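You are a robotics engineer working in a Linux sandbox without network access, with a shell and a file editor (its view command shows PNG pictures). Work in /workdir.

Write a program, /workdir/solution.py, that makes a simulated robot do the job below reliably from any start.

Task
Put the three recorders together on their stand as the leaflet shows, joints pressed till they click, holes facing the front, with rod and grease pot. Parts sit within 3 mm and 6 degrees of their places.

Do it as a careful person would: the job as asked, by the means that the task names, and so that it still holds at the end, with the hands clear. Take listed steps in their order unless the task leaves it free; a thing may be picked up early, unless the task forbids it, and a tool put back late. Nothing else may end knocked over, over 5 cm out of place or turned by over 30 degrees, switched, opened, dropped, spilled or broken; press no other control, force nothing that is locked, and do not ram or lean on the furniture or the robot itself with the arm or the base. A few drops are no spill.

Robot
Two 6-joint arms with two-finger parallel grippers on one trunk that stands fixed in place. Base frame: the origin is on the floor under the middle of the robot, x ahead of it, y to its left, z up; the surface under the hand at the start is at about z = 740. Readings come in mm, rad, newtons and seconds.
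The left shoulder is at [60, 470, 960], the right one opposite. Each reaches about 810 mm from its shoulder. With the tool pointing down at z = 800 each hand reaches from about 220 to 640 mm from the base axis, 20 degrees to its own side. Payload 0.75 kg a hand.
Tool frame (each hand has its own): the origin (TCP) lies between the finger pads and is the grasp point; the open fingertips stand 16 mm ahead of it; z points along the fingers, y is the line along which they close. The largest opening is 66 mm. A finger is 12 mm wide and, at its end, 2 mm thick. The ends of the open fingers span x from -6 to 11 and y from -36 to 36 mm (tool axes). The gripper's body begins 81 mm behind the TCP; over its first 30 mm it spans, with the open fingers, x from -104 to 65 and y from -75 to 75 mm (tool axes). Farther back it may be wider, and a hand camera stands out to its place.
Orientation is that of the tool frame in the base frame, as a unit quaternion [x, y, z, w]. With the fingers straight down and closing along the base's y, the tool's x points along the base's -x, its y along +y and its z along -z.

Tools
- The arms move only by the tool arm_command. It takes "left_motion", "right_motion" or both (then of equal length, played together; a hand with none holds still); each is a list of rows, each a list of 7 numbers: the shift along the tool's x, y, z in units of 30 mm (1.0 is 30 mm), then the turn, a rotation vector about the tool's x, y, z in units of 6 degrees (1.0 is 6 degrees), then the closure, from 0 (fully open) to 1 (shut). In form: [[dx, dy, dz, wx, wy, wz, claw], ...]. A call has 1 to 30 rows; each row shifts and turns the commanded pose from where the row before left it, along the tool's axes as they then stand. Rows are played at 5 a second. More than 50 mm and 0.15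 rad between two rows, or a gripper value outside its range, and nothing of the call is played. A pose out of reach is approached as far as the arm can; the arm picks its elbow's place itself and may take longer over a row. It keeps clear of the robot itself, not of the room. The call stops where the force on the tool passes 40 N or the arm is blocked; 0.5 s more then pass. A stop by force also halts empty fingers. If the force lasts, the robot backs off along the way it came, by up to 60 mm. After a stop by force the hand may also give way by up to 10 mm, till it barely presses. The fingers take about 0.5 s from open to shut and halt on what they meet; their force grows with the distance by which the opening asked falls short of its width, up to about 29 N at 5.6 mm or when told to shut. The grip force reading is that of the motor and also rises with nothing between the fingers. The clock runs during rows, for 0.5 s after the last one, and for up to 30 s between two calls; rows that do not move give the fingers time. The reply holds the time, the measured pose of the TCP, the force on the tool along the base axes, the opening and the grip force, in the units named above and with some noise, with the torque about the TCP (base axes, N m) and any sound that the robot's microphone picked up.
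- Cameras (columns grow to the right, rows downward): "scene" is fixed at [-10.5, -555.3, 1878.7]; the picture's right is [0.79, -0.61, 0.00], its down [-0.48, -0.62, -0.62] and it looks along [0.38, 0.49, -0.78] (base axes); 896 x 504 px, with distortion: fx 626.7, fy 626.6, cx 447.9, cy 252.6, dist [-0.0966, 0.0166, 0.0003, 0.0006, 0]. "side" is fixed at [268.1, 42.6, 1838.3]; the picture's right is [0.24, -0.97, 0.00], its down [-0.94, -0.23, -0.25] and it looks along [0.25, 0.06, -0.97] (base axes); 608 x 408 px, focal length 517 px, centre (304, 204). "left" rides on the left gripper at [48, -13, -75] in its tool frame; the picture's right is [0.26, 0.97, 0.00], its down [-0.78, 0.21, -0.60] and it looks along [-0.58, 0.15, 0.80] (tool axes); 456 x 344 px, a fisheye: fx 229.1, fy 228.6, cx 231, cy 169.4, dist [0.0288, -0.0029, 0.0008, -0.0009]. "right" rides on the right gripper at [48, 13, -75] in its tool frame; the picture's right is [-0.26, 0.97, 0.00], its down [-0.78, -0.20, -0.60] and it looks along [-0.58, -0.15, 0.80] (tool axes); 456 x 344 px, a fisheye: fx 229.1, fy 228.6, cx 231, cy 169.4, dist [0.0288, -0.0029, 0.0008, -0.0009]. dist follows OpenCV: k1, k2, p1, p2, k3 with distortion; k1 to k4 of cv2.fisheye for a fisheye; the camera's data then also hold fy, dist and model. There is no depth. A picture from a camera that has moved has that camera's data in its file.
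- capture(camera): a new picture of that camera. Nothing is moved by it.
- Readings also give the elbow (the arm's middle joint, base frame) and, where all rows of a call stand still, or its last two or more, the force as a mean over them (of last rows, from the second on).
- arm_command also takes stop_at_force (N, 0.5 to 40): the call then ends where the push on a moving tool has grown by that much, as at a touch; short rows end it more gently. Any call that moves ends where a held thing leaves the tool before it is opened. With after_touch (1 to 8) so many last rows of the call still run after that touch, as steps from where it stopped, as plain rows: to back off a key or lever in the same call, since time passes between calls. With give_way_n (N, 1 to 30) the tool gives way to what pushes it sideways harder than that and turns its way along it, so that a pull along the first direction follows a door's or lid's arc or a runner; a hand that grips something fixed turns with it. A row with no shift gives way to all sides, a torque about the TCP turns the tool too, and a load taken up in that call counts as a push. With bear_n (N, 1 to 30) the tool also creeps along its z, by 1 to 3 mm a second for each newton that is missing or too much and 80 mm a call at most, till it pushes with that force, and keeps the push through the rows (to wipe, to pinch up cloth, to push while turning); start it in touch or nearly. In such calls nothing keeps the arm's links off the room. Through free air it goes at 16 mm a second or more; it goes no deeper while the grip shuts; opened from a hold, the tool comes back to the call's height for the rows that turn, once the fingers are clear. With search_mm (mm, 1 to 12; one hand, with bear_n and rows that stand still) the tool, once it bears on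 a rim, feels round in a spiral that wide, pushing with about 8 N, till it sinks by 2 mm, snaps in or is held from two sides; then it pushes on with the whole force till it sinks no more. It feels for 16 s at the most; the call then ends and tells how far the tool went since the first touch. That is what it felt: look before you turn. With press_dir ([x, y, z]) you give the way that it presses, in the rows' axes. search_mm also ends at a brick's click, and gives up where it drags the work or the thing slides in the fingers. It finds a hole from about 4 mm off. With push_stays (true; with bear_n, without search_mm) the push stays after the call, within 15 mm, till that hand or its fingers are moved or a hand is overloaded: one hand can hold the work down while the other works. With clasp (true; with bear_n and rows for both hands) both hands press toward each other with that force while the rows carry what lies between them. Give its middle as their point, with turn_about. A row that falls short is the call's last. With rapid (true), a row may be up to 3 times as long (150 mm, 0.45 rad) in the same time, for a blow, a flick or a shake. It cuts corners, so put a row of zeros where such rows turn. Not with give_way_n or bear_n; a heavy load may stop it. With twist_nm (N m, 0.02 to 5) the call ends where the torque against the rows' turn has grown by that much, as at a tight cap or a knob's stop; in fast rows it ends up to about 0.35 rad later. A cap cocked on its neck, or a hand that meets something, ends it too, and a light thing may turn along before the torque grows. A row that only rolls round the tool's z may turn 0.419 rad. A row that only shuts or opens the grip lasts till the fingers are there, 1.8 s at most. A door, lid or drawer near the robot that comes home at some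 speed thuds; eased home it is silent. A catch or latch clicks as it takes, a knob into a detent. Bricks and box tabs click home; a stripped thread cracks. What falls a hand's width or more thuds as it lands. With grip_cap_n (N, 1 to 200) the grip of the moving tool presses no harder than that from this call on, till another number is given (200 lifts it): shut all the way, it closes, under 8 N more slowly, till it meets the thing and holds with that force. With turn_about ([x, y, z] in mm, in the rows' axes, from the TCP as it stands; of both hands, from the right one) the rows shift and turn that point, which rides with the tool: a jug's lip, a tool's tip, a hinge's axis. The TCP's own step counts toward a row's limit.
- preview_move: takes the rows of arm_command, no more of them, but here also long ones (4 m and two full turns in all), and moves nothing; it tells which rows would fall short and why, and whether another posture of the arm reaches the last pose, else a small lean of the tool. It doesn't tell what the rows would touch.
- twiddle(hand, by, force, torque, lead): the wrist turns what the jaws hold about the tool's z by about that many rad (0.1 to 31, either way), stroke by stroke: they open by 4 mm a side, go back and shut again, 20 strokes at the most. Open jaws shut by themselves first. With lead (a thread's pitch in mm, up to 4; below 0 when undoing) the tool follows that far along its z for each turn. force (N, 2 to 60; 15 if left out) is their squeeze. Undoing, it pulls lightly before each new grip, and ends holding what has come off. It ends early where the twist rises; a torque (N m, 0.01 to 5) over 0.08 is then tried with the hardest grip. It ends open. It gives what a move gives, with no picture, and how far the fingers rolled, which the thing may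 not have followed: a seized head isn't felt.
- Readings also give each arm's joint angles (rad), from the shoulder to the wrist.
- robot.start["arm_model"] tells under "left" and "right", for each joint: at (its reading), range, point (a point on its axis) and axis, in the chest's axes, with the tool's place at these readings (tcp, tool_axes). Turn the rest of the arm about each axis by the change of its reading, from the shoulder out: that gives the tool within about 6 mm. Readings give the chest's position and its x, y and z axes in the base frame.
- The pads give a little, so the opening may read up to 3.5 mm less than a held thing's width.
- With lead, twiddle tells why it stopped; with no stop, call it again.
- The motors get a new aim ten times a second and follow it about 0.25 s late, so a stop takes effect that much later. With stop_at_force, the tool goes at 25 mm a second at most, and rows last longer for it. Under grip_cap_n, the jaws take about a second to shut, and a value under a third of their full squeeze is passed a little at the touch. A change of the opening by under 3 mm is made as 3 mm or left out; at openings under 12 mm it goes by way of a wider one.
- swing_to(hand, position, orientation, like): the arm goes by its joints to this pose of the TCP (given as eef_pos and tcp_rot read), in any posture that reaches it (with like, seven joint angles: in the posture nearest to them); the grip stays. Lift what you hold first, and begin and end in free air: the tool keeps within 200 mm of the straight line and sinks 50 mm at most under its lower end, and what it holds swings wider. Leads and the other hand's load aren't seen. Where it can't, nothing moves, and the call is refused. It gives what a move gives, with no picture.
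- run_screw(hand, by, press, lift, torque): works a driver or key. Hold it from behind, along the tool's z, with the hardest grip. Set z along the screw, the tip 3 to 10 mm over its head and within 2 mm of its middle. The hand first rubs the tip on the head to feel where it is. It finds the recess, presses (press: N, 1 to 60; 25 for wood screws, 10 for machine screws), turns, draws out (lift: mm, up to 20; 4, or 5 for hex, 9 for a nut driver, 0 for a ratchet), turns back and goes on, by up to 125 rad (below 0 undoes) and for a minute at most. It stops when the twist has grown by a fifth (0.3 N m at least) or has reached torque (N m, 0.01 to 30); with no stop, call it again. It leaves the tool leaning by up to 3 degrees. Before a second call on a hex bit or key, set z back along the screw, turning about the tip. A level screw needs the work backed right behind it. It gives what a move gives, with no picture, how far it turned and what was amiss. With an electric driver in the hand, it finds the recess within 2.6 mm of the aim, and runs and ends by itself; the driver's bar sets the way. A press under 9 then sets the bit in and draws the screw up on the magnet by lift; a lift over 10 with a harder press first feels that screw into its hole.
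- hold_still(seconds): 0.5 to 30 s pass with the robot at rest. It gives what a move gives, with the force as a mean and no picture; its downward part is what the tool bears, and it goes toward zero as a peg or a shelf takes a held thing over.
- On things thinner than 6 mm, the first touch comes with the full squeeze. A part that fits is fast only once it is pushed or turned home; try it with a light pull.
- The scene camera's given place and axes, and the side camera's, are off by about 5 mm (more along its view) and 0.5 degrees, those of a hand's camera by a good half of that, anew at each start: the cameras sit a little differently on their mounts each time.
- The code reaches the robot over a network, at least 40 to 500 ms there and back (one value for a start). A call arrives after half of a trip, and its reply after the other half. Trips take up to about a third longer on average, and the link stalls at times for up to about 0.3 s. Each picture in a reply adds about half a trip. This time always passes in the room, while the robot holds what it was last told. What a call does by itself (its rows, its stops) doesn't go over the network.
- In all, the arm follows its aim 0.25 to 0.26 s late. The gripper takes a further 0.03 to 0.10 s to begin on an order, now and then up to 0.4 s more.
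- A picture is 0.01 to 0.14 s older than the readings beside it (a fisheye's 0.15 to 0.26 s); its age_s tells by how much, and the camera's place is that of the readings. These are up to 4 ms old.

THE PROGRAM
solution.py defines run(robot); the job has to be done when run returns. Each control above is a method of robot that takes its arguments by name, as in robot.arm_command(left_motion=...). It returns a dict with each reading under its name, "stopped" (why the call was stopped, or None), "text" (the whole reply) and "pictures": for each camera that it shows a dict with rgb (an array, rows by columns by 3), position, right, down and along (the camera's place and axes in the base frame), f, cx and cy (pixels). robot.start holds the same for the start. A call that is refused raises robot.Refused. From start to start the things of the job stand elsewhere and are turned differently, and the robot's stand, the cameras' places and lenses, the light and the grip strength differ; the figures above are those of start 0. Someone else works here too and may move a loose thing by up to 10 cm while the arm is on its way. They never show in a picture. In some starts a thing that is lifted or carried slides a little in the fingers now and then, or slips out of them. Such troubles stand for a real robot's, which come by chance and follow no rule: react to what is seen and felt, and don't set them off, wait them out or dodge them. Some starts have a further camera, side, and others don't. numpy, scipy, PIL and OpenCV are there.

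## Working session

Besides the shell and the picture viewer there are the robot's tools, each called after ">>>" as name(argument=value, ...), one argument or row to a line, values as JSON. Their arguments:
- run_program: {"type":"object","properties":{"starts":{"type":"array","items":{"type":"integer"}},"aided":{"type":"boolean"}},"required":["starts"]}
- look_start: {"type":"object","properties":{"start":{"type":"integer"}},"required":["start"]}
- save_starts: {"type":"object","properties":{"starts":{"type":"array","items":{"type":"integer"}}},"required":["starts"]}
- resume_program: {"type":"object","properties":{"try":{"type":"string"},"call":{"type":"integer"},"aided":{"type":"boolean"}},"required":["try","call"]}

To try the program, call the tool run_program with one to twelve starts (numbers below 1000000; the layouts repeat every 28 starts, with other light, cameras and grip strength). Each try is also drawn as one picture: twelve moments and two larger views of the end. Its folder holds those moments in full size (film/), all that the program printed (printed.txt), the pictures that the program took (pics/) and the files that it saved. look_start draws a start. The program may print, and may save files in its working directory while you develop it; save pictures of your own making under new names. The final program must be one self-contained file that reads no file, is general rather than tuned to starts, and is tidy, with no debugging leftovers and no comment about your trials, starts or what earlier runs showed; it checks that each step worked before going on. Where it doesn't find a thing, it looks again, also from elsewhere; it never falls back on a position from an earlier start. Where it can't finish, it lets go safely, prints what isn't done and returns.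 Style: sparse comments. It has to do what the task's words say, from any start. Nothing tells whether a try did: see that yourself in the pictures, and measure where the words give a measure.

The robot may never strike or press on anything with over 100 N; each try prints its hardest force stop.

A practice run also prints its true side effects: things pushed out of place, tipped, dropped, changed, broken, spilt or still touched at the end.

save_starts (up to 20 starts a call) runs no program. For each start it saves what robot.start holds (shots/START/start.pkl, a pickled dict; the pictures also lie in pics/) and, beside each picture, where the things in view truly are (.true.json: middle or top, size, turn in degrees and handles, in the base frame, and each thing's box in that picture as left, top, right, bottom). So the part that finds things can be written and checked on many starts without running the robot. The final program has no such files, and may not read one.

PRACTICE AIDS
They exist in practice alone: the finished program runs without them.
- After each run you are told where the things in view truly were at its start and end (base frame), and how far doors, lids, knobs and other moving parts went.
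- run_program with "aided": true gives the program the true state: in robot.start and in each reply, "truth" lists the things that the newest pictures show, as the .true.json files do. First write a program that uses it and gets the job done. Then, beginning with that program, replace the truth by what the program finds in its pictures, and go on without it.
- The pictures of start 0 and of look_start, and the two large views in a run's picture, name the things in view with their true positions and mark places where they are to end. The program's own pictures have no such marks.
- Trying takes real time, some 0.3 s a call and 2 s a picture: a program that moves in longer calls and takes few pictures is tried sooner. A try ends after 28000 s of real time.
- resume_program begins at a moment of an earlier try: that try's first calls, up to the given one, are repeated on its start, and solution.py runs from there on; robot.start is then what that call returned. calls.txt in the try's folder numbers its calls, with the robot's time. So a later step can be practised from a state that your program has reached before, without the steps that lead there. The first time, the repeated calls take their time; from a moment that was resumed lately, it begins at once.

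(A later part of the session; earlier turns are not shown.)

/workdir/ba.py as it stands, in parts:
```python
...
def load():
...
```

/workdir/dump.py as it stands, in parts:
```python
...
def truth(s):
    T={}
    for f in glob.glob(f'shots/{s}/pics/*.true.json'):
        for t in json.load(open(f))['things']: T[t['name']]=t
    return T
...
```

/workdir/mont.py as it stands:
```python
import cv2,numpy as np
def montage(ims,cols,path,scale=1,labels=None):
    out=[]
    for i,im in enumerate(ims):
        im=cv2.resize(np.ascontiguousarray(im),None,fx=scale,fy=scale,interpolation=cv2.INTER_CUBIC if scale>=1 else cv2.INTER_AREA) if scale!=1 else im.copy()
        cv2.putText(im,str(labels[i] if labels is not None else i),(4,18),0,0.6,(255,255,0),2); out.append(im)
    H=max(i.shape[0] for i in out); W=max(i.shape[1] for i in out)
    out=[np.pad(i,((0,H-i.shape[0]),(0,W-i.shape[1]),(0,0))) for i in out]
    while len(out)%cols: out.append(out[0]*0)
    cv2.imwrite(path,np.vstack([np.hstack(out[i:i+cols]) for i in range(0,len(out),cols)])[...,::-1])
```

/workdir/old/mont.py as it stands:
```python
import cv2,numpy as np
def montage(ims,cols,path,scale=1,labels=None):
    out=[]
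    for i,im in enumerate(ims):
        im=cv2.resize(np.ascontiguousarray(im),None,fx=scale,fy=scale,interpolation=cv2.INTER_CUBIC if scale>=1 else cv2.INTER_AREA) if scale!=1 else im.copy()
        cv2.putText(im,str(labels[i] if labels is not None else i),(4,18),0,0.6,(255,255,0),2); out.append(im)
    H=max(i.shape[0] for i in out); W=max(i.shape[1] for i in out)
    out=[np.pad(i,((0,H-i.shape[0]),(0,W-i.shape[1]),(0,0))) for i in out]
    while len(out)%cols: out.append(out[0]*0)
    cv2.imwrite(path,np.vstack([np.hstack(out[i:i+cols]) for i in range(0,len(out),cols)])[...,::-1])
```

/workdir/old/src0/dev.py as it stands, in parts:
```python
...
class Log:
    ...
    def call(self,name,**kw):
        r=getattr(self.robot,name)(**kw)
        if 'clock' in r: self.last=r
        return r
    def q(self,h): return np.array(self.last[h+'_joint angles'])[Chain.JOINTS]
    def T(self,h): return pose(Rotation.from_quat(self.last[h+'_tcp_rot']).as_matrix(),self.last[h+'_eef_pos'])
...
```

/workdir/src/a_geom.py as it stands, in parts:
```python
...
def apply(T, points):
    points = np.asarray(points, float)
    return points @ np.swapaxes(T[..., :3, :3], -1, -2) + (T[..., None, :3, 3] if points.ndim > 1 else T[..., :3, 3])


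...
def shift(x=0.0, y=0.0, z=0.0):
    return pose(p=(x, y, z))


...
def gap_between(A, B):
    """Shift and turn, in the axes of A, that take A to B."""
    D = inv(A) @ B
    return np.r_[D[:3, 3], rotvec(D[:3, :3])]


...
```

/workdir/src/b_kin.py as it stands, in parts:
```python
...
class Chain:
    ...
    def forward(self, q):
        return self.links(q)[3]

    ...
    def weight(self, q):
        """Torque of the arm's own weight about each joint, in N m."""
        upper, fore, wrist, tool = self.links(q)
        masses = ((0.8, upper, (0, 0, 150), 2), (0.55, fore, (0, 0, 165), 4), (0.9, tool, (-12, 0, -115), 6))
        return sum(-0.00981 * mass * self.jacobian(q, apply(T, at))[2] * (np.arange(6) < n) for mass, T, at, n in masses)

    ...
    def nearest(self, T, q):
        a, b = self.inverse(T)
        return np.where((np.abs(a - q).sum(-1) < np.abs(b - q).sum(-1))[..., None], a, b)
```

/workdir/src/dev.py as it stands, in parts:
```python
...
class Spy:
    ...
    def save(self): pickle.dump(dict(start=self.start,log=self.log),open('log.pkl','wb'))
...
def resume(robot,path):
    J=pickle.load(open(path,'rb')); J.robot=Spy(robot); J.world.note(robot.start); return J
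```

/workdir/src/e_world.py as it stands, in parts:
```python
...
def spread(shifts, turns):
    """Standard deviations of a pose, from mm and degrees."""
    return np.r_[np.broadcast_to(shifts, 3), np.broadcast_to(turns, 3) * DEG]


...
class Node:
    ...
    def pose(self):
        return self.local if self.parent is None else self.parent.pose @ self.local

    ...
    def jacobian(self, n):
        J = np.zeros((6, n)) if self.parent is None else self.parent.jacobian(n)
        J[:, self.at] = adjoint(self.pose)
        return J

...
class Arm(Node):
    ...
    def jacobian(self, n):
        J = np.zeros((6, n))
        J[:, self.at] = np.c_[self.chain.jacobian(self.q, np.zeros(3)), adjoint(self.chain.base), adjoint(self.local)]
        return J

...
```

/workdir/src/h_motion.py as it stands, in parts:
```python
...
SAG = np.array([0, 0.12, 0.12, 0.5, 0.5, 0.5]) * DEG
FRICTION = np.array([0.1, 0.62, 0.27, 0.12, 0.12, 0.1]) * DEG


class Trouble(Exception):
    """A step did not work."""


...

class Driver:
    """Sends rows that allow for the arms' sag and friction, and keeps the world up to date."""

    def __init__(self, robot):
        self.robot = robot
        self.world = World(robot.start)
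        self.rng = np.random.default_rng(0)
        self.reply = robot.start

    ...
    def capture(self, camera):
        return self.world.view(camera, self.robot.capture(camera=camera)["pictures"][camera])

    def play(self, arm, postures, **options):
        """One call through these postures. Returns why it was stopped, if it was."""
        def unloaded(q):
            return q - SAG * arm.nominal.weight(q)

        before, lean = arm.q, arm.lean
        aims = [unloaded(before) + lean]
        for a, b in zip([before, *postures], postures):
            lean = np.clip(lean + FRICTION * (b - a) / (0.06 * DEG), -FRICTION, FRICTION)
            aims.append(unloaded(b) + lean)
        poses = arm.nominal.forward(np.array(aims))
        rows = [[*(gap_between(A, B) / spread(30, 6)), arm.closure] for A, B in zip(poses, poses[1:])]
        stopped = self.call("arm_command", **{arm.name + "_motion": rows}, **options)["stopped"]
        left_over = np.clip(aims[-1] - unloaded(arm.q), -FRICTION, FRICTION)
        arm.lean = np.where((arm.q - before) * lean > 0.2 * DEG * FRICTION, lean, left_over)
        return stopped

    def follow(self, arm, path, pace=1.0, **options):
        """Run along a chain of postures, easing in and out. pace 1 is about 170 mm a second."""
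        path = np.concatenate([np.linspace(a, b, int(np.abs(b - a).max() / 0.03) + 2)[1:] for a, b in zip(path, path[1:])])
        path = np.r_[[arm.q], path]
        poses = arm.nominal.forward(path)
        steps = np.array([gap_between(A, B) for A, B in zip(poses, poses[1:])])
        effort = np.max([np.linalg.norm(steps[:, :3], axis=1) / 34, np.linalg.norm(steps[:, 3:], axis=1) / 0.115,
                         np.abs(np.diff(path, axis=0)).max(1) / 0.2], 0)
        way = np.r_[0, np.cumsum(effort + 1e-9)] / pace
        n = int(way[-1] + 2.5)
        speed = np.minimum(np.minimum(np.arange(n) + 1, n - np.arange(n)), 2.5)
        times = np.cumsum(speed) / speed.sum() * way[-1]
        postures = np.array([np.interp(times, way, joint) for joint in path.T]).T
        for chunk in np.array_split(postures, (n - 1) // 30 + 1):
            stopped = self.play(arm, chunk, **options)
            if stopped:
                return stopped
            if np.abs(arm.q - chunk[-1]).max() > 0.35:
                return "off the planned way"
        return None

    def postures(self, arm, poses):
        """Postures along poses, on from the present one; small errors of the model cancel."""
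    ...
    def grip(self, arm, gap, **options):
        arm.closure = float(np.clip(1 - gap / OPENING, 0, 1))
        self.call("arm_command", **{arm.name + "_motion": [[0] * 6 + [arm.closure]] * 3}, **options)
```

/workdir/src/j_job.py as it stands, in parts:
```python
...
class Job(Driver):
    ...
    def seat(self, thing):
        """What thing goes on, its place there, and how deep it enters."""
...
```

View /workdir/v/a.png

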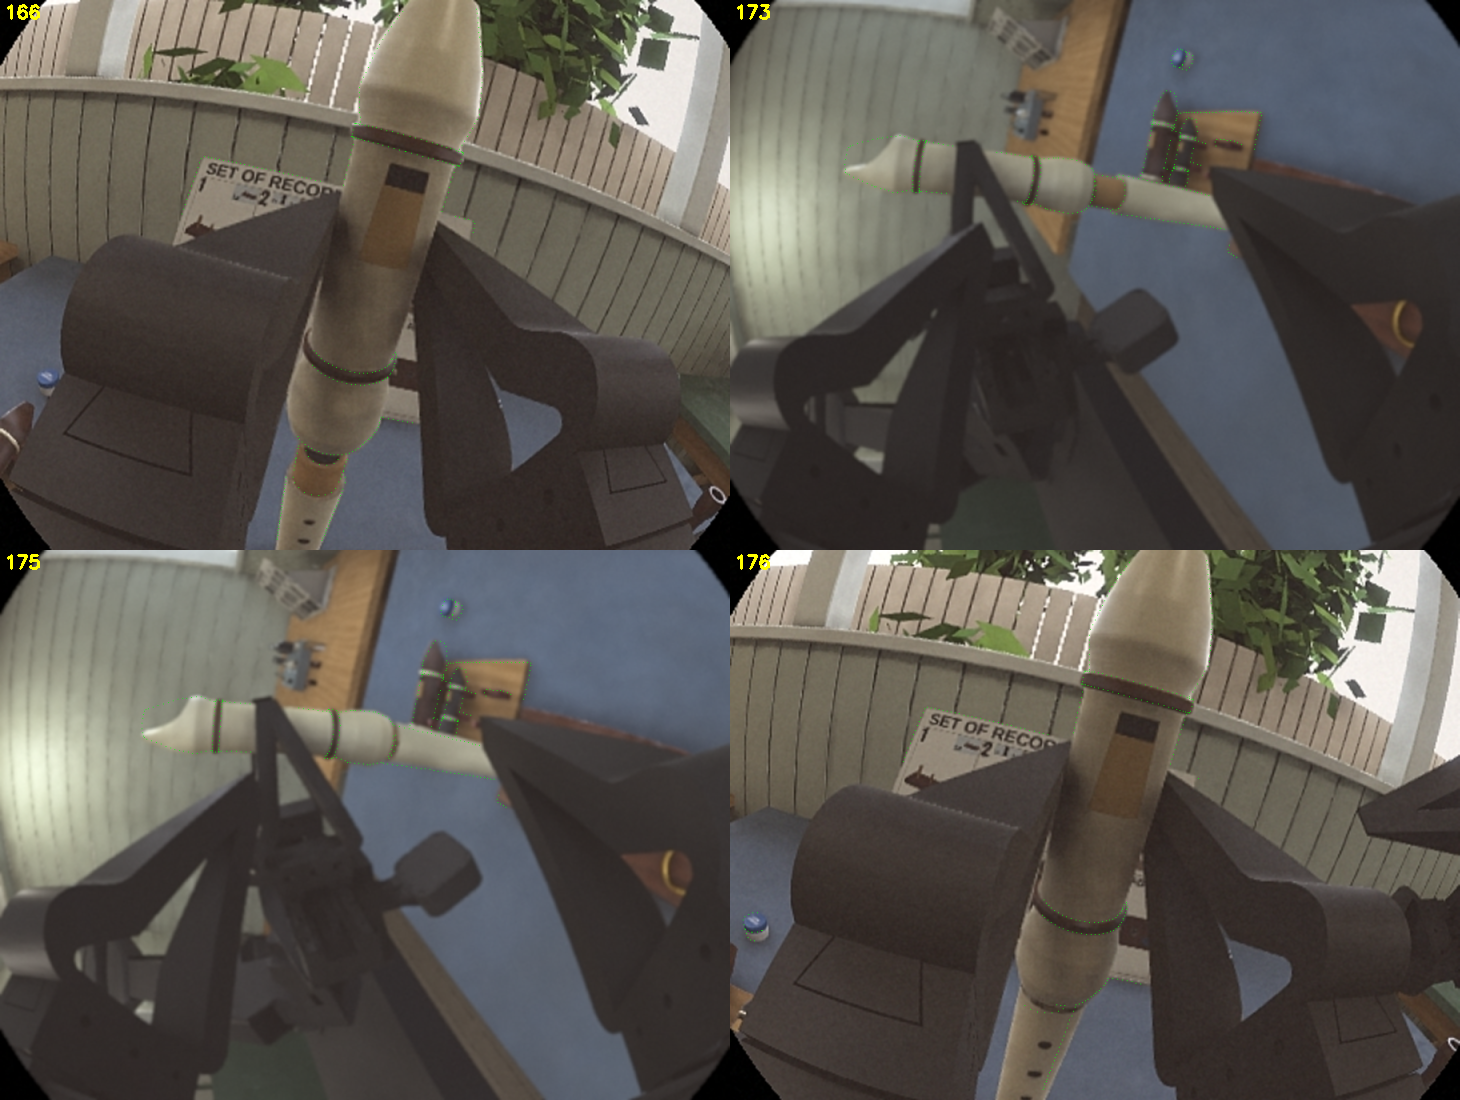

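```bash
cd /workdir; cat > solution.py <<'E'
import sys; sys.path.insert(0,'/workdir/src')
from dev import *
def run(robot):
    J=resume(robot,'/workdir/runs/010_start22/cp_lined.pkl'); W=J.world; th=J.things
    try:
        t=th['cream head']; arm=t.parent; place=J.seat(t)[1]; h=arm.name
        def show():
            r=J.reply; J.capture('right'); print(apply(inv(place),t.pose[:3,3]),'tilt',t.pose[:2,2]/DEG,r[h+'_mean force'],r.get('heard'),r['stopped'],[(v['centre'],v['tilt']) for k,v in J.robot.truth.items() if k in('cream middle','cream head')])
        d=-arm.pose[2,:3]
        for n in (4,8,12,16,22):
            J.call('arm_command',**{h+'_motion':[[0]*6+[1]]*10},bear_n=n,press_dir=list(d)); show()
            if J.reply.get('heard'): break
        q0=arm.q; T0=arm.nominal.forward(q0); cmd=T0
        for s in [1]*7+[-1]*7:
            J.call('arm_command',**{h+'_motion':[[*(s*d*2/30),0,0,0,1]]+[[0]*6+[1]]*3}); cmd=cmd@pose(p=s*d*2)
            F=np.r_[J.reply[h+'_mean force'],J.reply[h+'_moment']]; Jq=arm.nominal.jacobian(arm.q,arm.read[:3,3]); Jq[:3]/=1000
            print('  e',(arm.q-arm.nominal.nearest(cmd,arm.q))/DEG,'tau',Jq.T@F,'F',F); show()
            if F[2]>28: d=d*0.3
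    finally: J.robot.save()
E
```

```text
(no output)
```

>>> resume_program(
  try="010_start22",
  call=172,
  aided=true,
)

```text
start 22: the program ran to its end; ended at 355 s after 38 calls; force stops 0; side effects: rec soprano head is still touched; rec soprano head does not stay where it was left; picture: runs/011_start22/film.png
truly, at the start (base frame, mm): recorder stand middle [515.0, 164.0, 783.0], turned -89.0 degrees; brown foot joint middle [551.0, -318.0, 792.0], turned -84.0 degrees; cream foot joint middle [419.0, 563.0, 776.0], turned -70.0 degrees; black foot joint middle [623.0, -329.0, 767.0], turned 101.0 degrees; cleaning rod middle [510.0, -203.0, 772.0], turned -93.0 degrees; cork grease pot middle [700.0, 507.0, 750.0], turned -99.0 degrees; brown middle joint middle [517.0, -94.0, 772.0], turned -93.0 degrees; brown head joint middle [548.0, 476.0, 772.0], turned -86.0 degrees; cream middle joint middle [513.0, -149.0, 772.0], turned -93.0 degrees; cream head joint middle [557.0, 341.0, 772.0], turned -86.0 degrees; black middle joint middle [519.0, -39.0, 772.0], turned -93.0 degrees; black head joint middle [553.0, 406.0, 772.0], turned -86.0 degrees; long felted rest middle [518.0, -117.0, 756.0], turned -93.0 degrees
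truly, at the end (base frame, mm): recorder stand middle [516.0, 164.0, 783.0], turned -89.0 degrees; brown foot joint middle [551.0, -318.0, 792.0], turned -84.0 degrees; cream foot joint middle [515.0, 179.0, 800.0], turned -90.0 degrees; black foot joint middle [623.0, -329.0, 767.0], turned 101.0 degrees; cleaning rod middle [510.0, -203.0, 772.0], turned -93.0 degrees; cork grease pot middle [700.0, 507.0, 750.0], turned -99.0 degrees; brown middle joint middle [517.0, -94.0, 772.0], turned -93.0 degrees; brown head joint middle [548.0, 476.0, 772.0], turned -86.0 degrees; cream middle joint middle [515.0, 177.0, 904.0], turned -86.0 degrees; cream head joint middle [514.0, 177.0, 1033.0], turned -82.0 degrees; black middle joint middle [519.0, -39.0, 772.0], turned -93.0 degrees; black head joint middle [553.0, 406.0, 772.0], turned -86.0 degrees; long felted rest middle [518.0, -117.0, 756.0], turned -93.0 degrees; short felted rest middle [553.0, 409.0, 755.0], turned -86.0 degrees; recorder leaflet middle [904.0, 207.0, 873.0], turned -96.0 degrees
-0.74 -14.04  -7.74  -1.94  -4.55  -0.13] F [-2.02  3.   26.31  0.14  0.11  0.  ]
[4.52 7.2  3.92] tilt [-6.25  2.36] [-2.02, 3.0, 26.31] None None [([515.0, 177.0, 904.0], 1), ([513.0, 177.0, 1034.0], 3)]
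  e [-0.03 -0.77 -0.33 -0.24 -0.62 -0.12] tau [ -0.89 -14.98  -8.23  -2.05  -4.85  -0.13] F [-2.01  3.38 28.06  0.15  0.1  -0.02]
[4.66 7.25 3.76] tilt [-6.51  2.52] [-2.01, 3.38, 28.06] None None [([515.0, 177.0, 904.0], 1), ([513.0, 177.0, 1034.0], 3)]
  e [-0.02 -0.75 -0.42 -0.34 -0.69 -0.06] tau [ -0.66 -15.3   -8.34  -2.14  -4.96  -0.16] F [-2.64  3.29 28.66  0.17  0.13 -0.02]
[5.12 7.75 3.57] tilt [-6.6   2.59] [-2.64, 3.29, 28.66] None None [([515.0, 177.0, 904.0], 1), ([513.0, 177.0, 1034.0], 3)]
  e [-0.02 -0.61 -0.43 -0.34 -0.7  -0.05] tau [ -1.08 -14.65  -8.03  -1.96  -4.74  -0.16] F [-1.63  3.55 27.49  0.18  0.12 -0.03]
[5.05 7.96 3.48] tilt [-6.61  2.51] [-1.63, 3.55, 27.49] None None [([515.0, 177.0, 904.0], 1), ([514.0, 177.0, 1034.0], 3)]
  e [-0.14 -0.58 -0.55 -0.35 -0.72 -0.03] tau [ -0.91 -14.41  -7.95  -1.98  -4.66  -0.15] F [-1.71  3.17 26.97  0.18  0.07  0.  ]
[5.18 8.17 3.37] tilt [-6.6   2.52] [-1.71, 3.17, 26.97] None None [([515.0, 177.0, 904.0], 1), ([514.0, 177.0, 1034.0], 3)]
  e [-0.14 -0.55 -0.56 -0.35 -0.73 -0.01] tau [ -0.74 -14.55  -8.17  -2.11  -4.67  -0.12] F [-1.43  2.66 27.21  0.15  0.02 -0.03]
[5.17 8.27 3.37] tilt [-6.6   2.52] [-1.43, 2.66, 27.21] None None [([515.0, 177.0, 904.0], 1), ([514.0, 177.0, 1033.0], 3)]
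  e [-0.14 -0.47 -0.56 -0.35 -0.75  0.  ] tau [ -0.76 -14.62  -8.16  -2.12  -4.73  -0.17] F [-1.59  2.78 27.38  0.2   0.01 -0.01]
[5.17 8.37 3.37] tilt [-6.6   2.52] [-1.59, 2.78, 27.38] None None [([515.0, 177.0, 904.0], 1), ([514.0, 177.0, 1033.0], 3)]
  e [-0.14 -0.44 -0.63 -0.36 -0.76  0.02] tau [ -1.13 -14.45  -8.15  -2.03  -4.63  -0.15] F [-0.63  2.99 27.09  0.18  0.02 -0.03]
[5.27 8.46 3.27] tilt [-6.6   2.52] [-0.63, 2.99, 27.09] None None [([515.0, 177.0, 904.0], 1), ([514.0, 177.0, 1033.0], 3)]
  e [-0.14 -0.41 -0.63 -0.36 -0.78  0.03] tau [ -0.83 -14.41  -8.08  -2.08  -4.58  -0.17] F [-1.15  2.65 27.1   0.2   0.08 -0.02]
[5.27 8.63 3.17] tilt [-6.66  2.51] [-1.15, 2.65, 27.1] None None [([515.0, 177.0, 904.0], 1), ([514.0, 177.0, 1033.0], 3)]
  e [-0.15 -0.38 -0.64 -0.36 -0.79  0.05] tau [ -0.84 -14.59  -8.26  -2.11  -4.6   -0.13] F [-0.86  2.51 27.43  0.16  0.08 -0.03]
[5.27 8.62 3.07] tilt [-6.66  2.51] [-0.86, 2.51, 27.43] None None [([515.0, 177.0, 904.0], 1), ([514.0, 177.0, 1033.0], 3)]
```

```bash
cd /workdir; cut -c1-220 runs/011_start22/printed.txt
```

```text
[ 1.51  0.59 10.23] tilt [-1.47  0.81] [-0.88, 1.16, 1.36] None None [([515.0, 178.0, 904.0], 1), ([513.0, 179.0, 1040.0], 2)]
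[2.61 1.79 5.11] tilt [-2.08  1.02] [-1.38, 1.83, 6.35] None None [([515.0, 178.0, 904.0], 1), ([513.0, 178.0, 1035.0], 3)]
[3.2  2.81 4.75] tilt [-2.98  1.15] [-1.67, 2.18, 11.25] None None [([515.0, 177.0, 904.0], 1), ([513.0, 177.0, 1035.0], 3)]
[3.39 3.87 4.58] tilt [-3.81  1.14] [-1.81, 2.31, 14.63] None None [([515.0, 177.0, 904.0], 1), ([513.0, 177.0, 1035.0], 3)]
[3.96 5.53 4.4 ] tilt [-5.08  1.83] [-2.17, 2.96, 20.17] None None [([515.0, 177.0, 904.0], 1), ([513.0, 177.0, 1034.0], 3)]
  e [ 0.01 -0.08 -0.06 -0.02 -0.11  0.21] tau [ -0.79 -12.22  -6.64  -1.61  -4.    -0.12] F [-2.09  3.19 22.92  0.13  0.15 -0.01]
[4.16 5.78 4.34] tilt [-5.34  2.13] [-2.09, 3.19, 22.92] None None [([515.0, 177.0, 904.0], 1), ([513.0, 178.0, 1034.0], 3)]
  e [ 0.03  0.01 -0.41  0.02 -0.34  0.03] tau [ -0.88 -12.98  -7.04  -1.72  -4.29  -0.13] F [-2.19  3.46 24.21  0.13  0.09 -0.01]
[4.66 6.59 4.15] tilt [-5.66  2.22] [-2.19, 3.46, 24.21] None None [([515.0, 177.0, 904.0], 2), ([514.0, 177.0, 1034.0], 3)]
  e [ 0.04 -0.24 -0.35 -0.06 -0.45 -0.04] tau [ -0.78 -13.25  -7.26  -1.85  -4.3   -0.18] F [-1.94  3.08 24.93  0.19  0.13 -0.02]
[4.53 6.85 4.08] tilt [-5.92  2.29] [-1.94, 3.08, 24.93] None None [([515.0, 177.0, 904.0], 1), ([513.0, 177.0, 1034.0], 3)]
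  e [-0.06 -0.43 -0.34 -0.14 -0.51 -0.16] tau [ -0.54 -13.96  -7.66  -2.    -4.5   -0.15] F [-2.37  2.85 26.22  0.18  0.13 -0.02]
[4.54 6.93 4.  ] tilt [-6.08  2.29] [-2.37, 2.85, 26.22] None None [([515.0, 177.0, 904.0], 1), ([513.0, 177.0, 1034.0], 3)]
  e [-0.04 -0.63 -0.28 -0.1  -0.39 -0.23] tau [ -0.74 -14.04  -7.74  -1.94  -4.55  -0.13] F [-2.02  3.   26.31  0.14  0.11  0.  ]
[4.52 7.2  3.92] tilt [-6.25  2.36] [-2.02, 3.0, 26.31] None None [([515.0, 177.0, 904.0], 1), ([513.0, 177.0, 1034.0], 3)]
  e [-0.03 -0.77 -0.33 -0.24 -0.62 -0.12] tau [ -0.89 -14.98  -8.23  -2.05  -4.85  -0.13] F [-2.01  3.38 28.06  0.15  0.1  -0.02]
[4.66 7.25 3.76] tilt [-6.51  2.52] [-2.01, 3.38, 28.06] None None [([515.0, 177.0, 904.0], 1), ([513.0, 177.0, 1034.0], 3)]
  e [-0.02 -0.75 -0.42 -0.34 -0.69 -0.06] tau [ -0.66 -15.3   -8.34  -2.14  -4.96  -0.16] F [-2.64  3.29 28.66  0.17  0.13 -0.02]
[5.12 7.75 3.57] tilt [-6.6   2.59] [-2.64, 3.29, 28.66] None None [([515.0, 177.0, 904.0], 1), ([513.0, 177.0, 1034.0], 3)]
  e [-0.02 -0.61 -0.43 -0.34 -0.7  -0.05] tau [ -1.08 -14.65  -8.03  -1.96  -4.74  -0.16] F [-1.63  3.55 27.49  0.18  0.12 -0.03]
[5.05 7.96 3.48] tilt [-6.61  2.51] [-1.63, 3.55, 27.49] None None [([515.0, 177.0, 904.0], 1), ([514.0, 177.0, 1034.0], 3)]
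  e [-0.14 -0.58 -0.55 -0.35 -0.72 -0.03] tau [ -0.91 -14.41  -7.95  -1.98  -4.66  -0.15] F [-1.71  3.17 26.97  0.18  0.07  0.  ]
[5.18 8.17 3.37] tilt [-6.6   2.52] [-1.71, 3.17, 26.97] None None [([515.0, 177.0, 904.0], 1), ([514.0, 177.0, 1034.0], 3)]
  e [-0.14 -0.55 -0.56 -0.35 -0.73 -0.01] tau [ -0.74 -14.55  -8.17  -2.11  -4.67  -0.12] F [-1.43  2.66 27.21  0.15  0.02 -0.03]
[5.17 8.27 3.37] tilt [-6.6   2.52] [-1.43, 2.66, 27.21] None None [([515.0, 177.0, 904.0], 1), ([514.0, 177.0, 1033.0], 3)]
  e [-0.14 -0.47 -0.56 -0.35 -0.75  0.  ] tau [ -0.76 -14.62  -8.16  -2.12  -4.73  -0.17] F [-1.59  2.78 27.38  0.2   0.01 -0.01]
[5.17 8.37 3.37] tilt [-6.6   2.52] [-1.59, 2.78, 27.38] None None [([515.0, 177.0, 904.0], 1), ([514.0, 177.0, 1033.0], 3)]
  e [-0.14 -0.44 -0.63 -0.36 -0.76  0.02] tau [ -1.13 -14.45  -8.15  -2.03  -4.63  -0.15] F [-0.63  2.99 27.09  0.18  0.02 -0.03]
[5.27 8.46 3.27] tilt [-6.6   2.52] [-0.63, 2.99, 27.09] None None [([515.0, 177.0, 904.0], 1), ([514.0, 177.0, 1033.0], 3)]
  e [-0.14 -0.41 -0.63 -0.36 -0.78  0.03] tau [ -0.83 -14.41  -8.08  -2.08  -4.58  -0.17] F [-1.15  2.65 27.1   0.2   0.08 -0.02]
[5.27 8.63 3.17] tilt [-6.66  2.51] [-1.15, 2.65, 27.1] None None [([515.0, 177.0, 904.0], 1), ([514.0, 177.0, 1033.0], 3)]
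  e [-0.15 -0.38 -0.64 -0.36 -0.79  0.05] tau [ -0.84 -14.59  -8.26  -2.11  -4.6   -0.13] F [-0.86  2.51 27.43  0.16  0.08 -0.03]
[5.27 8.62 3.07] tilt [-6.66  2.51] [-0.86, 2.51, 27.43] None None [([515.0, 177.0, 904.0], 1), ([514.0, 177.0, 1033.0], 3)]
```

```bash
cd /workdir; python3 - <<'E'
s=open('src/h_motion.py').read()
a=s.index('    def play(self'); b=s.index('    def follow(self')
s=s[:a]+'''    def send(self, arm, aims, **options):
        """One call that takes the motors' aim through aims. Returns why it was stopped, if it was."""
        poses = arm.nominal.forward(np.array([unloaded(arm, arm.q) + arm.lean, *aims]))
        rows = [[*(gap_between(A, B) / spread(30, 6)), arm.closure] for A, B in zip(poses, poses[1:])]
        stopped = self.call("arm_command", **{arm.name + "_motion": rows}, **options)["stopped"]
        arm.lean = (arm.q if stopped else aims[-1]) - unloaded(arm, arm.q)
        return stopped

    def play(self, arm, postures, **options):
        """Move through free air, leaning on each joint's friction in the direction that it turns."""
        before, lean, aims = arm.q, arm.lean, []
        for a, b in zip([before, *postures], postures):
            lean = np.clip(lean + FRICTION * (b - a) / (0.06 * DEG), -FRICTION, FRICTION)
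            aims.append(unloaded(arm, b) + lean)
        stopped = self.send(arm, aims, **options)
        slid = ((arm.q - before) * lean > 0.2 * DEG * FRICTION) & (not stopped)
        arm.lean = np.where(slid, lean, np.clip(arm.lean, -FRICTION, FRICTION))
        return stopped

    def bear(self, arm, T, more):
        """In contact: steer towards the pose T and push down by so many newtons more."""
        torque = arm.chain.jacobian(arm.q, arm.pose[:3, 3])[2] * more / 1000
        aim = unloaded(arm, arm.q) + arm.lean
        step = self.postures(arm, T[None])[1] - arm.q - GIVE * torque
        return self.send(arm, [aim + step / 2, aim + step, aim + step])

    def relax(self, arm):
        aim = unloaded(arm, arm.q)
        self.send(arm, [aim + arm.lean * share for share in np.linspace(1, 0, int(np.abs(arm.lean).max() / DEG) + 3)[1:]])

'''+s[b:]
s=s.replace('''class Trouble''','''GIVE = np.array([0.3, 0.2, 0.22, 0.7, 0.7, 0.7]) * DEG


class Trouble''').replace('''0.1]) * DEG


GIVE''','''0.1]) * DEG
GIVE''')
s=s.replace('''class Driver:''','''def unloaded(arm, q):
    """The aim that holds the arm's own weight at q."""
    return q - SAG * arm.nominal.weight(q)


class Driver:''')
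open('src/h_motion.py','w').write(s)
E
cat > solution.py <<'E'
import sys; sys.path.insert(0,'/workdir/src')
from dev import *
def run(robot):
    J=resume(robot,'/workdir/runs/010_start22/cp_lined.pkl'); W=J.world; th=J.things
    try:
        t=th['cream head']; arm=t.parent; place=J.seat(t)[1]; h=arm.name
        def show():
            r=J.reply; J.capture(h); print(apply(inv(place),t.pose[:3,3]),'tilt',t.pose[:2,2]/DEG,r.get(h+'_mean force'),r.get('heard'),r['stopped'],arm.lean/DEG,[(v['centre'],v['tilt']) for k,v in J.robot.truth.items() if k in('cream middle','cream head')])
        height=lambda: apply(inv(place),t.pose[:3,3])[2]
        at=lambda z: place@shift(z=z)@inv(t.local)
        show()
        for z in (14,9,5):
            J.play(arm,J.postures(arm,at(z)[None])[1:]*2); show()
        for k in range(12):
            J.bear(arm,at(height()),3); show()
            if J.reply.get('heard') or J.reply[h+'_mean force'][2]>27: break
        J.bear(arm,at(height()),0); show()
        J.relax(arm); show()
        J.grip(arm,40); show()
    finally: J.robot.save()
E
```

```text
(no output)
```

>>> resume_program(
  try="010_start22",
  call=172,
  aided=true,
)

```text
start 22: the program crashed; ended at 321 s after 9 calls; force stops 0; side effects: rec soprano head is still touched; picture: runs/012_start22/film.png
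truly, at the start (base frame, mm): recorder stand middle [515.0, 164.0, 783.0], turned -89.0 degrees; brown foot joint middle [551.0, -318.0, 792.0], turned -84.0 degrees; cream foot joint middle [419.0, 563.0, 776.0], turned -70.0 degrees; black foot joint middle [623.0, -329.0, 767.0], turned 101.0 degrees; cleaning rod middle [510.0, -203.0, 772.0], turned -93.0 degrees; cork grease pot middle [700.0, 507.0, 750.0], turned -99.0 degrees; brown middle joint middle [517.0, -94.0, 772.0], turned -93.0 degrees; brown head joint middle [548.0, 476.0, 772.0], turned -86.0 degrees; cream middle joint middle [513.0, -149.0, 772.0], turned -93.0 degrees; cream head joint middle [557.0, 341.0, 772.0], turned -86.0 degrees; black middle joint middle [519.0, -39.0, 772.0], turned -93.0 degrees; black head joint middle [553.0, 406.0, 772.0], turned -86.0 degrees; long felted rest middle [518.0, -117.0, 756.0], turned -93.0 degrees
truly, at the end (base frame, mm): recorder stand middle [516.0, 164.0, 783.0], turned -89.0 degrees; brown foot joint middle [551.0, -318.0, 792.0], turned -84.0 degrees; cream foot joint middle [515.0, 180.0, 800.0], turned -92.0 degrees; black foot joint middle [623.0, -329.0, 767.0], turned 101.0 degrees; cleaning rod middle [510.0, -203.0, 772.0], turned -93.0 degrees; cork grease pot middle [700.0, 507.0, 750.0], turned -99.0 degrees; brown middle joint middle [517.0, -94.0, 772.0], turned -93.0 degrees; brown head joint middle [548.0, 476.0, 772.0], turned -86.0 degrees; cream middle joint middle [514.0, 180.0, 904.0], turned -88.0 degrees; cream head joint middle [514.0, 180.0, 1036.0], turned -82.0 degrees; black middle joint middle [519.0, -39.0, 772.0], turned -93.0 degrees; black head joint middle [553.0, 406.0, 772.0], turned -86.0 degrees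; long felted rest middle [518.0, -117.0, 756.0], turned -93.0 degrees; short felted rest middle [553.0, 409.0, 755.0], turned -86.0 degrees; recorder leaflet middle [904.0, 207.0, 873.0], turned -96.0 degrees
[-0.29  0.14 19.59] tilt [ 0.04 -0.2 ] None None None [ 0.1  -0.62 -0.27 -0.08 -0.09 -0.1 ] [([515.0, 180.0, 904.0], 0), ([513.0, 179.0, 1050.0], 0)]
[ 0.85  0.46 14.56] tilt [-0.26  0.14] None None None [ 0.03  0.62  0.07 -0.12 -0.12  0.1 ] [([515.0, 179.0, 904.0], 0), ([513.0, 179.0, 1044.0], 1)]
[ 0.1  -0.07 11.02] tilt [-0.22  0.28] None None None [ 0.1   0.62  0.27  0.12 -0.12  0.1 ] [([514.0, 179.0, 904.0], 1), ([513.0, 179.0, 1041.0], 1)]
[1.41 0.36 9.65] tilt [-0.79 -0.01] None None None [-0.05  0.62  0.27 -0.12 -0.12  0.1 ] [([514.0, 178.0, 904.0], 1), ([513.0, 178.0, 1040.0], 1)]
[-0.84  0.28  5.37] tilt [ 0.49 -0.25] None None None [-0.05  0.51  0.56 -0.33  0.26  0.18] [([514.0, 180.0, 904.0], 1), ([514.0, 180.0, 1036.0], 1)]
Traceback (most recent call last):
  File "solution.py", line 16, in run
    if J.reply.get('heard') or J.reply[h+'_mean force'][2]>27: break
                               ~~~~~~~^^^^^^^^^^^^^^^^^
KeyError: 'left_mean force'
```

```bash
cd /workdir; head -9 runs/012_start22/printed.txt | cut -c1-220 
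```

```text
[-0.29  0.14 19.59] tilt [ 0.04 -0.2 ] None None None [ 0.1  -0.62 -0.27 -0.08 -0.09 -0.1 ] [([515.0, 180.0, 904.0], 0), ([513.0, 179.0, 1050.0], 0)]
[ 0.85  0.46 14.56] tilt [-0.26  0.14] None None None [ 0.03  0.62  0.07 -0.12 -0.12  0.1 ] [([515.0, 179.0, 904.0], 0), ([513.0, 179.0, 1044.0], 1)]
[ 0.1  -0.07 11.02] tilt [-0.22  0.28] None None None [ 0.1   0.62  0.27  0.12 -0.12  0.1 ] [([514.0, 179.0, 904.0], 1), ([513.0, 179.0, 1041.0], 1)]
[1.41 0.36 9.65] tilt [-0.79 -0.01] None None None [-0.05  0.62  0.27 -0.12 -0.12  0.1 ] [([514.0, 178.0, 904.0], 1), ([513.0, 178.0, 1040.0], 1)]
[-0.84  0.28  5.37] tilt [ 0.49 -0.25] None None None [-0.05  0.51  0.56 -0.33  0.26  0.18] [([514.0, 180.0, 904.0], 1), ([514.0, 180.0, 1036.0], 1)]
Traceback (most recent call last):
```

```bash
cd /workdir; python3 - <<'E'
import pickle
for r,n,a in (('012','cream head joint',0),('011','cream head joint',0),('010','cream head joint',30),('008','cream foot joint',44)):
  L=pickle.load(open(f'/workdir/runs/{r}_start22/log.pkl','rb'))['log']
  print(r,[(i,l[0][0],*[(t['yaw'],t['tilt']) for t in l[2].get('truth',[]) if t['name']==n]) for i,l in enumerate(L) if a<=i<a+18])
E
tail -5 runs/012_start22/calls.txt | cut -c1-200; sed -n 170,176p runs/012_start22/calls.txt | cut -c1-200;  sed -n 170,176p runs/010_start22/calls.txt | cut -c1-200
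```

```text
012 [(0, 'c', (-83.0, 0)), (1, 'a', (-83.0, 1)), (2, 'c', (-83.0, 1)), (3, 'a', (-83.0, 1)), (4, 'c', (-83.0, 1)), (5, 'a', (-83.0, 1)), (6, 'c', (-83.0, 1)), (7, 'a', (-82.0, 1)), (8, 'c', (-82.0, 1))]
011 [(0, 'a', (-83.0, 2)), (1, 'c', (-83.0, 2)), (2, 'a', (-83.0, 3)), (3, 'c', (-83.0, 3)), (4, 'a', (-83.0, 3)), (5, 'c', (-83.0, 3)), (6, 'a', (-83.0, 3)), (7, 'c', (-83.0, 3)), (8, 'a', (-83.0, 3)), (9, 'c', (-83.0, 3)), (10, 'a', (-83.0, 3)), (11, 'c', (-83.0, 3)), (12, 'a', (-83.0, 3)), (13, 'c', (-83.0, 3)), (14, 'a', (-83.0, 3)), (15, 'c', (-82.0, 3)), (16, 'a', (-82.0, 3)), (17, 'c', (-82.0, 3))]
010 [(30, 'a', (-86.0, 90)), (31, 'a', (-86.0, 90)), (32, 'a', (-86.0, 90)), (33, 'a', (-86.0, 90)), (34, 'c', (-86.0, 90)), (35, 'a', (60.0, 168)), (36, 'a', (-88.0, 1)), (37, 'c', (-88.0, 1)), (38, 'a', (-88.0, 1)), (39, 'c', (-88.0, 1)), (40, 'a', (-89.0, 0)), (41, 'a', (-88.0, 1)), (42, 'a', (-88.0, 0)), (43, 'a', (-88.0, 0)), (44, 'c', (-89.0, 1)), (45, 'a', (-89.0, 3)), (46, 'c', (-89.0, 3)), (47, 'c', (-89.0, 3))]
008 [(44, 'a', (-70.0, 0)), (45, 'a', (-70.0, 0)), (46, 'a', (-70.0, 0)), (47, 'a', (-70.0, 0)), (48, 'a', (-71.0, 0)), (49, 'c', (-71.0, 0)), (50, 'a', (-92.0, 1)), (51, 'c', (-92.0, 1)), (52, 'a', (-92.0, 1)), (53, 'c', (-92.0, 1)), (54, 'a', (-92.0, 2)), (55, 'a', (-92.0, 2)), (56, 'a', (-92.0, 1)), (57, 'a', (-92.0, 2)), (58, 'c', (-92.0, 2)), (59, 'a', (-92.0, 1)), (60, 'a', (-92.0, 2)), (61, 'a', (-92.0, 2))]
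177 317.6 s capture
178 318.7 s arm_command
179 318.9 s capture
180 320.3 s arm_command
181 320.5 s capture
170 312.3 s arm_command
171 313.3 s arm_command
172 314.2 s arm_command
173 314.4 s capture
174 315.6 s arm_command
175 316.0 s capture
176 317.4 s arm_command
170 312.3 s arm_command
171 313.3 s arm_command
172 314.2 s arm_command
173 314.4 s capture
174 319.5 s arm_command
175 319.7 s capture
176 320.2 s capture
```

```bash
cd /workdir; sed -i 's/\[aim + step \/ 2, aim + step, aim + step\]/[aim + step \/ 2] + [aim + step] * 3/' src/h_motion.py; sed -i "s/^        show()$/        J.unsettle(t,2); J.look('left'); J.look('right'); show()/" solution.py
```

```text
(no output)
```

>>> resume_program(
  try="010_start22",
  call=172,
  aided=true,
)

```text
start 22: the program ran to its end; ended at 337 s after 27 calls; force stops 0; side effects: none; picture: runs/013_start22/film.png
truly, at the start (base frame, mm): recorder stand middle [515.0, 164.0, 783.0], turned -89.0 degrees; brown foot joint middle [551.0, -318.0, 792.0], turned -84.0 degrees; cream foot joint middle [419.0, 563.0, 776.0], turned -70.0 degrees; black foot joint middle [623.0, -329.0, 767.0], turned 101.0 degrees; cleaning rod middle [510.0, -203.0, 772.0], turned -93.0 degrees; cork grease pot middle [700.0, 507.0, 750.0], turned -99.0 degrees; brown middle joint middle [517.0, -94.0, 772.0], turned -93.0 degrees; brown head joint middle [548.0, 476.0, 772.0], turned -86.0 degrees; cream middle joint middle [513.0, -149.0, 772.0], turned -93.0 degrees; cream head joint middle [557.0, 341.0, 772.0], turned -86.0 degrees; black middle joint middle [519.0, -39.0, 772.0], turned -93.0 degrees; black head joint middle [553.0, 406.0, 772.0], turned -86.0 degrees; long felted rest middle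 [518.0, -117.0, 756.0], turned -93.0 degrees
truly, at the end (base frame, mm): recorder stand middle [516.0, 164.0, 783.0], turned -89.0 degrees; brown foot joint middle [551.0, -318.0, 792.0], turned -84.0 degrees; cream foot joint middle [515.0, 180.0, 800.0], turned -92.0 degrees; black foot joint middle [623.0, -329.0, 767.0], turned 101.0 degrees; cleaning rod middle [510.0, -203.0, 772.0], turned -93.0 degrees; cork grease pot middle [700.0, 507.0, 750.0], turned -99.0 degrees; brown middle joint middle [517.0, -94.0, 772.0], turned -93.0 degrees; brown head joint middle [548.0, 476.0, 772.0], turned -86.0 degrees; cream middle joint middle [515.0, 180.0, 904.0], turned -88.0 degrees; cream head joint middle [515.0, 179.0, 1029.0], turned -83.0 degrees; black middle joint middle [519.0, -39.0, 772.0], turned -93.0 degrees; black head joint middle [553.0, 406.0, 772.0], turned -86.0 degrees; long felted rest middle [518.0, -117.0, 756.0], turned -93.0 degrees; short felted rest middle [553.0, 409.0, 755.0], turned -86.0 degrees; recorder leaflet middle [904.0, 207.0, 873.0], turned -96.0 degrees
   #173 left cream head:178/0.6 [cream head est-true [-9.3 -1.8 -1.1] tilt 0.8/0 yaw -88.7/-83.0]
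   #174 right cream head:133/0.7 [cream head est-true [-9.4 -1.8 -0.8] tilt 0.6/0 yaw -88.7/-83.0]
[ 0.72 -1.03 20.12] tilt [-0.31  0.56] None None None [ 0.1  -0.62 -0.27 -0.08 -0.09 -0.1 ] [([515.0, 180.0, 904.0], 0), ([513.0, 179.0, 1050.0], 0)]
[ 1.18 -0.69 14.03] tilt [-0.17 -0.01] None None None [-0.1   0.62  0.16 -0.12 -0.12  0.1 ] [([515.0, 179.0, 904.0], 0), ([514.0, 178.0, 1044.0], 0)]
[ 0.29  0.31 11.47] tilt [-0.25  0.06] None None None [-0.1   0.62  0.27 -0.12 -0.12  0.1 ] [([515.0, 180.0, 904.0], 0), ([515.0, 179.0, 1041.0], 0)]
[0.49 0.67 9.66] tilt [-0.6  0.3] None None None [-0.09  0.62  0.27 -0.12 -0.12  0.1 ] [([515.0, 180.0, 904.0], 0), ([515.0, 179.0, 1040.0], 0)]
[0.4  0.66 7.2 ] tilt [ 0.   -0.09] [0.33, -0.61, 5.35] None None [-0.04  0.54  0.35  0.54  0.39 -0.32] [([515.0, 179.0, 904.0], 0), ([515.0, 179.0, 1037.0], 1)]
[-0.36  0.28  4.92] tilt [ 0.41 -0.09] [0.38, -1.32, 8.43] None None [ 0.19  0.73  0.59  0.79  0.42 -0.37] [([515.0, 180.0, 904.0], 0), ([516.0, 180.0, 1035.0], 1)]
[-0.97 -0.01  4.24] tilt [-0.03 -0.17] [0.78, -0.02, 12.09] None None [ 0.16  1.02  0.66  0.89  0.91 -0.23] [([515.0, 180.0, 904.0], 0), ([515.0, 180.0, 1034.0], 1)]
[-0.4   0.02  3.61] tilt [ 0.19 -0.23] [1.31, -0.58, 14.54] None None [ 0.19  1.34  0.82  1.02  1.11 -0.06] [([514.0, 180.0, 904.0], 0), ([515.0, 180.0, 1033.0], 1)]
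[-0.04 -0.31  2.91] tilt [0.23 0.04] [1.16, -1.28, 16.74] None None [ 0.22  1.76  0.94  1.3   1.11 -0.2 ] [([514.0, 180.0, 904.0], 0), ([515.0, 179.0, 1033.0], 1)]
[-0.51 -0.06 -0.77] tilt [ 0.74 -0.18] [0.82, 0.39, 17.91] snap None [ 0.24  1.98  1.01  1.18  1.04 -0.22] [([515.0, 180.0, 904.0], 0), ([515.0, 180.0, 1029.0], 1)]
[-0.3  -0.19 -0.89] tilt [ 0.34 -0.22] [0.78, 0.04, 18.0] None None [0.3  2.19 0.94 1.22 0.56 0.09] [([515.0, 180.0, 904.0], 0), ([515.0, 179.0, 1029.0], 1)]
[-0.    0.12 -1.1 ] tilt [ 0.2  -0.24] None None None [ 0.   -0.11 -0.    0.11  0.23 -0.11] [([515.0, 180.0, 904.0], 0), ([515.0, 179.0, 1029.0], 1)]
[ 0.27  0.06 -2.59] tilt [ 0.68 -0.27] [0.17, -0.08, 1.83] None None [ 0.   -0.11 -0.    0.11  0.23 -0.11] [([515.0, 180.0, 904.0], 0), ([515.0, 179.0, 1029.0], 1)]
```

```bash
cd /workdir; head -9 runs/013_start22/printed.txt | cut -c1-220 
```

```text
   #173 left cream head:178/0.6 [cream head est-true [-9.3 -1.8 -1.1] tilt 0.8/0 yaw -88.7/-83.0]
   #174 right cream head:133/0.7 [cream head est-true [-9.4 -1.8 -0.8] tilt 0.6/0 yaw -88.7/-83.0]
[ 0.72 -1.03 20.12] tilt [-0.31  0.56] None None None [ 0.1  -0.62 -0.27 -0.08 -0.09 -0.1 ] [([515.0, 180.0, 904.0], 0), ([513.0, 179.0, 1050.0], 0)]
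[ 1.18 -0.69 14.03] tilt [-0.17 -0.01] None None None [-0.1   0.62  0.16 -0.12 -0.12  0.1 ] [([515.0, 179.0, 904.0], 0), ([514.0, 178.0, 1044.0], 0)]
[ 0.29  0.31 11.47] tilt [-0.25  0.06] None None None [-0.1   0.62  0.27 -0.12 -0.12  0.1 ] [([515.0, 180.0, 904.0], 0), ([515.0, 179.0, 1041.0], 0)]
[0.49 0.67 9.66] tilt [-0.6  0.3] None None None [-0.09  0.62  0.27 -0.12 -0.12  0.1 ] [([515.0, 180.0, 904.0], 0), ([515.0, 179.0, 1040.0], 0)]
[0.4  0.66 7.2 ] tilt [ 0.   -0.09] [0.33, -0.61, 5.35] None None [-0.04  0.54  0.35  0.54  0.39 -0.32] [([515.0, 179.0, 904.0], 0), ([515.0, 179.0, 1037.0], 1)]
[-0.36  0.28  4.92] tilt [ 0.41 -0.09] [0.38, -1.32, 8.43] None None [ 0.19  0.73  0.59  0.79  0.42 -0.37] [([515.0, 180.0, 904.0], 0), ([516.0, 180.0, 1035.0], 1)]
[-0.97 -0.01  4.24] tilt [-0.03 -0.17] [0.78, -0.02, 12.09] None None [ 0.16  1.02  0.66  0.89  0.91 -0.23] [([515.0, 180.0, 904.0], 0), ([515.0, 180.0, 1034.0], 1)]
```

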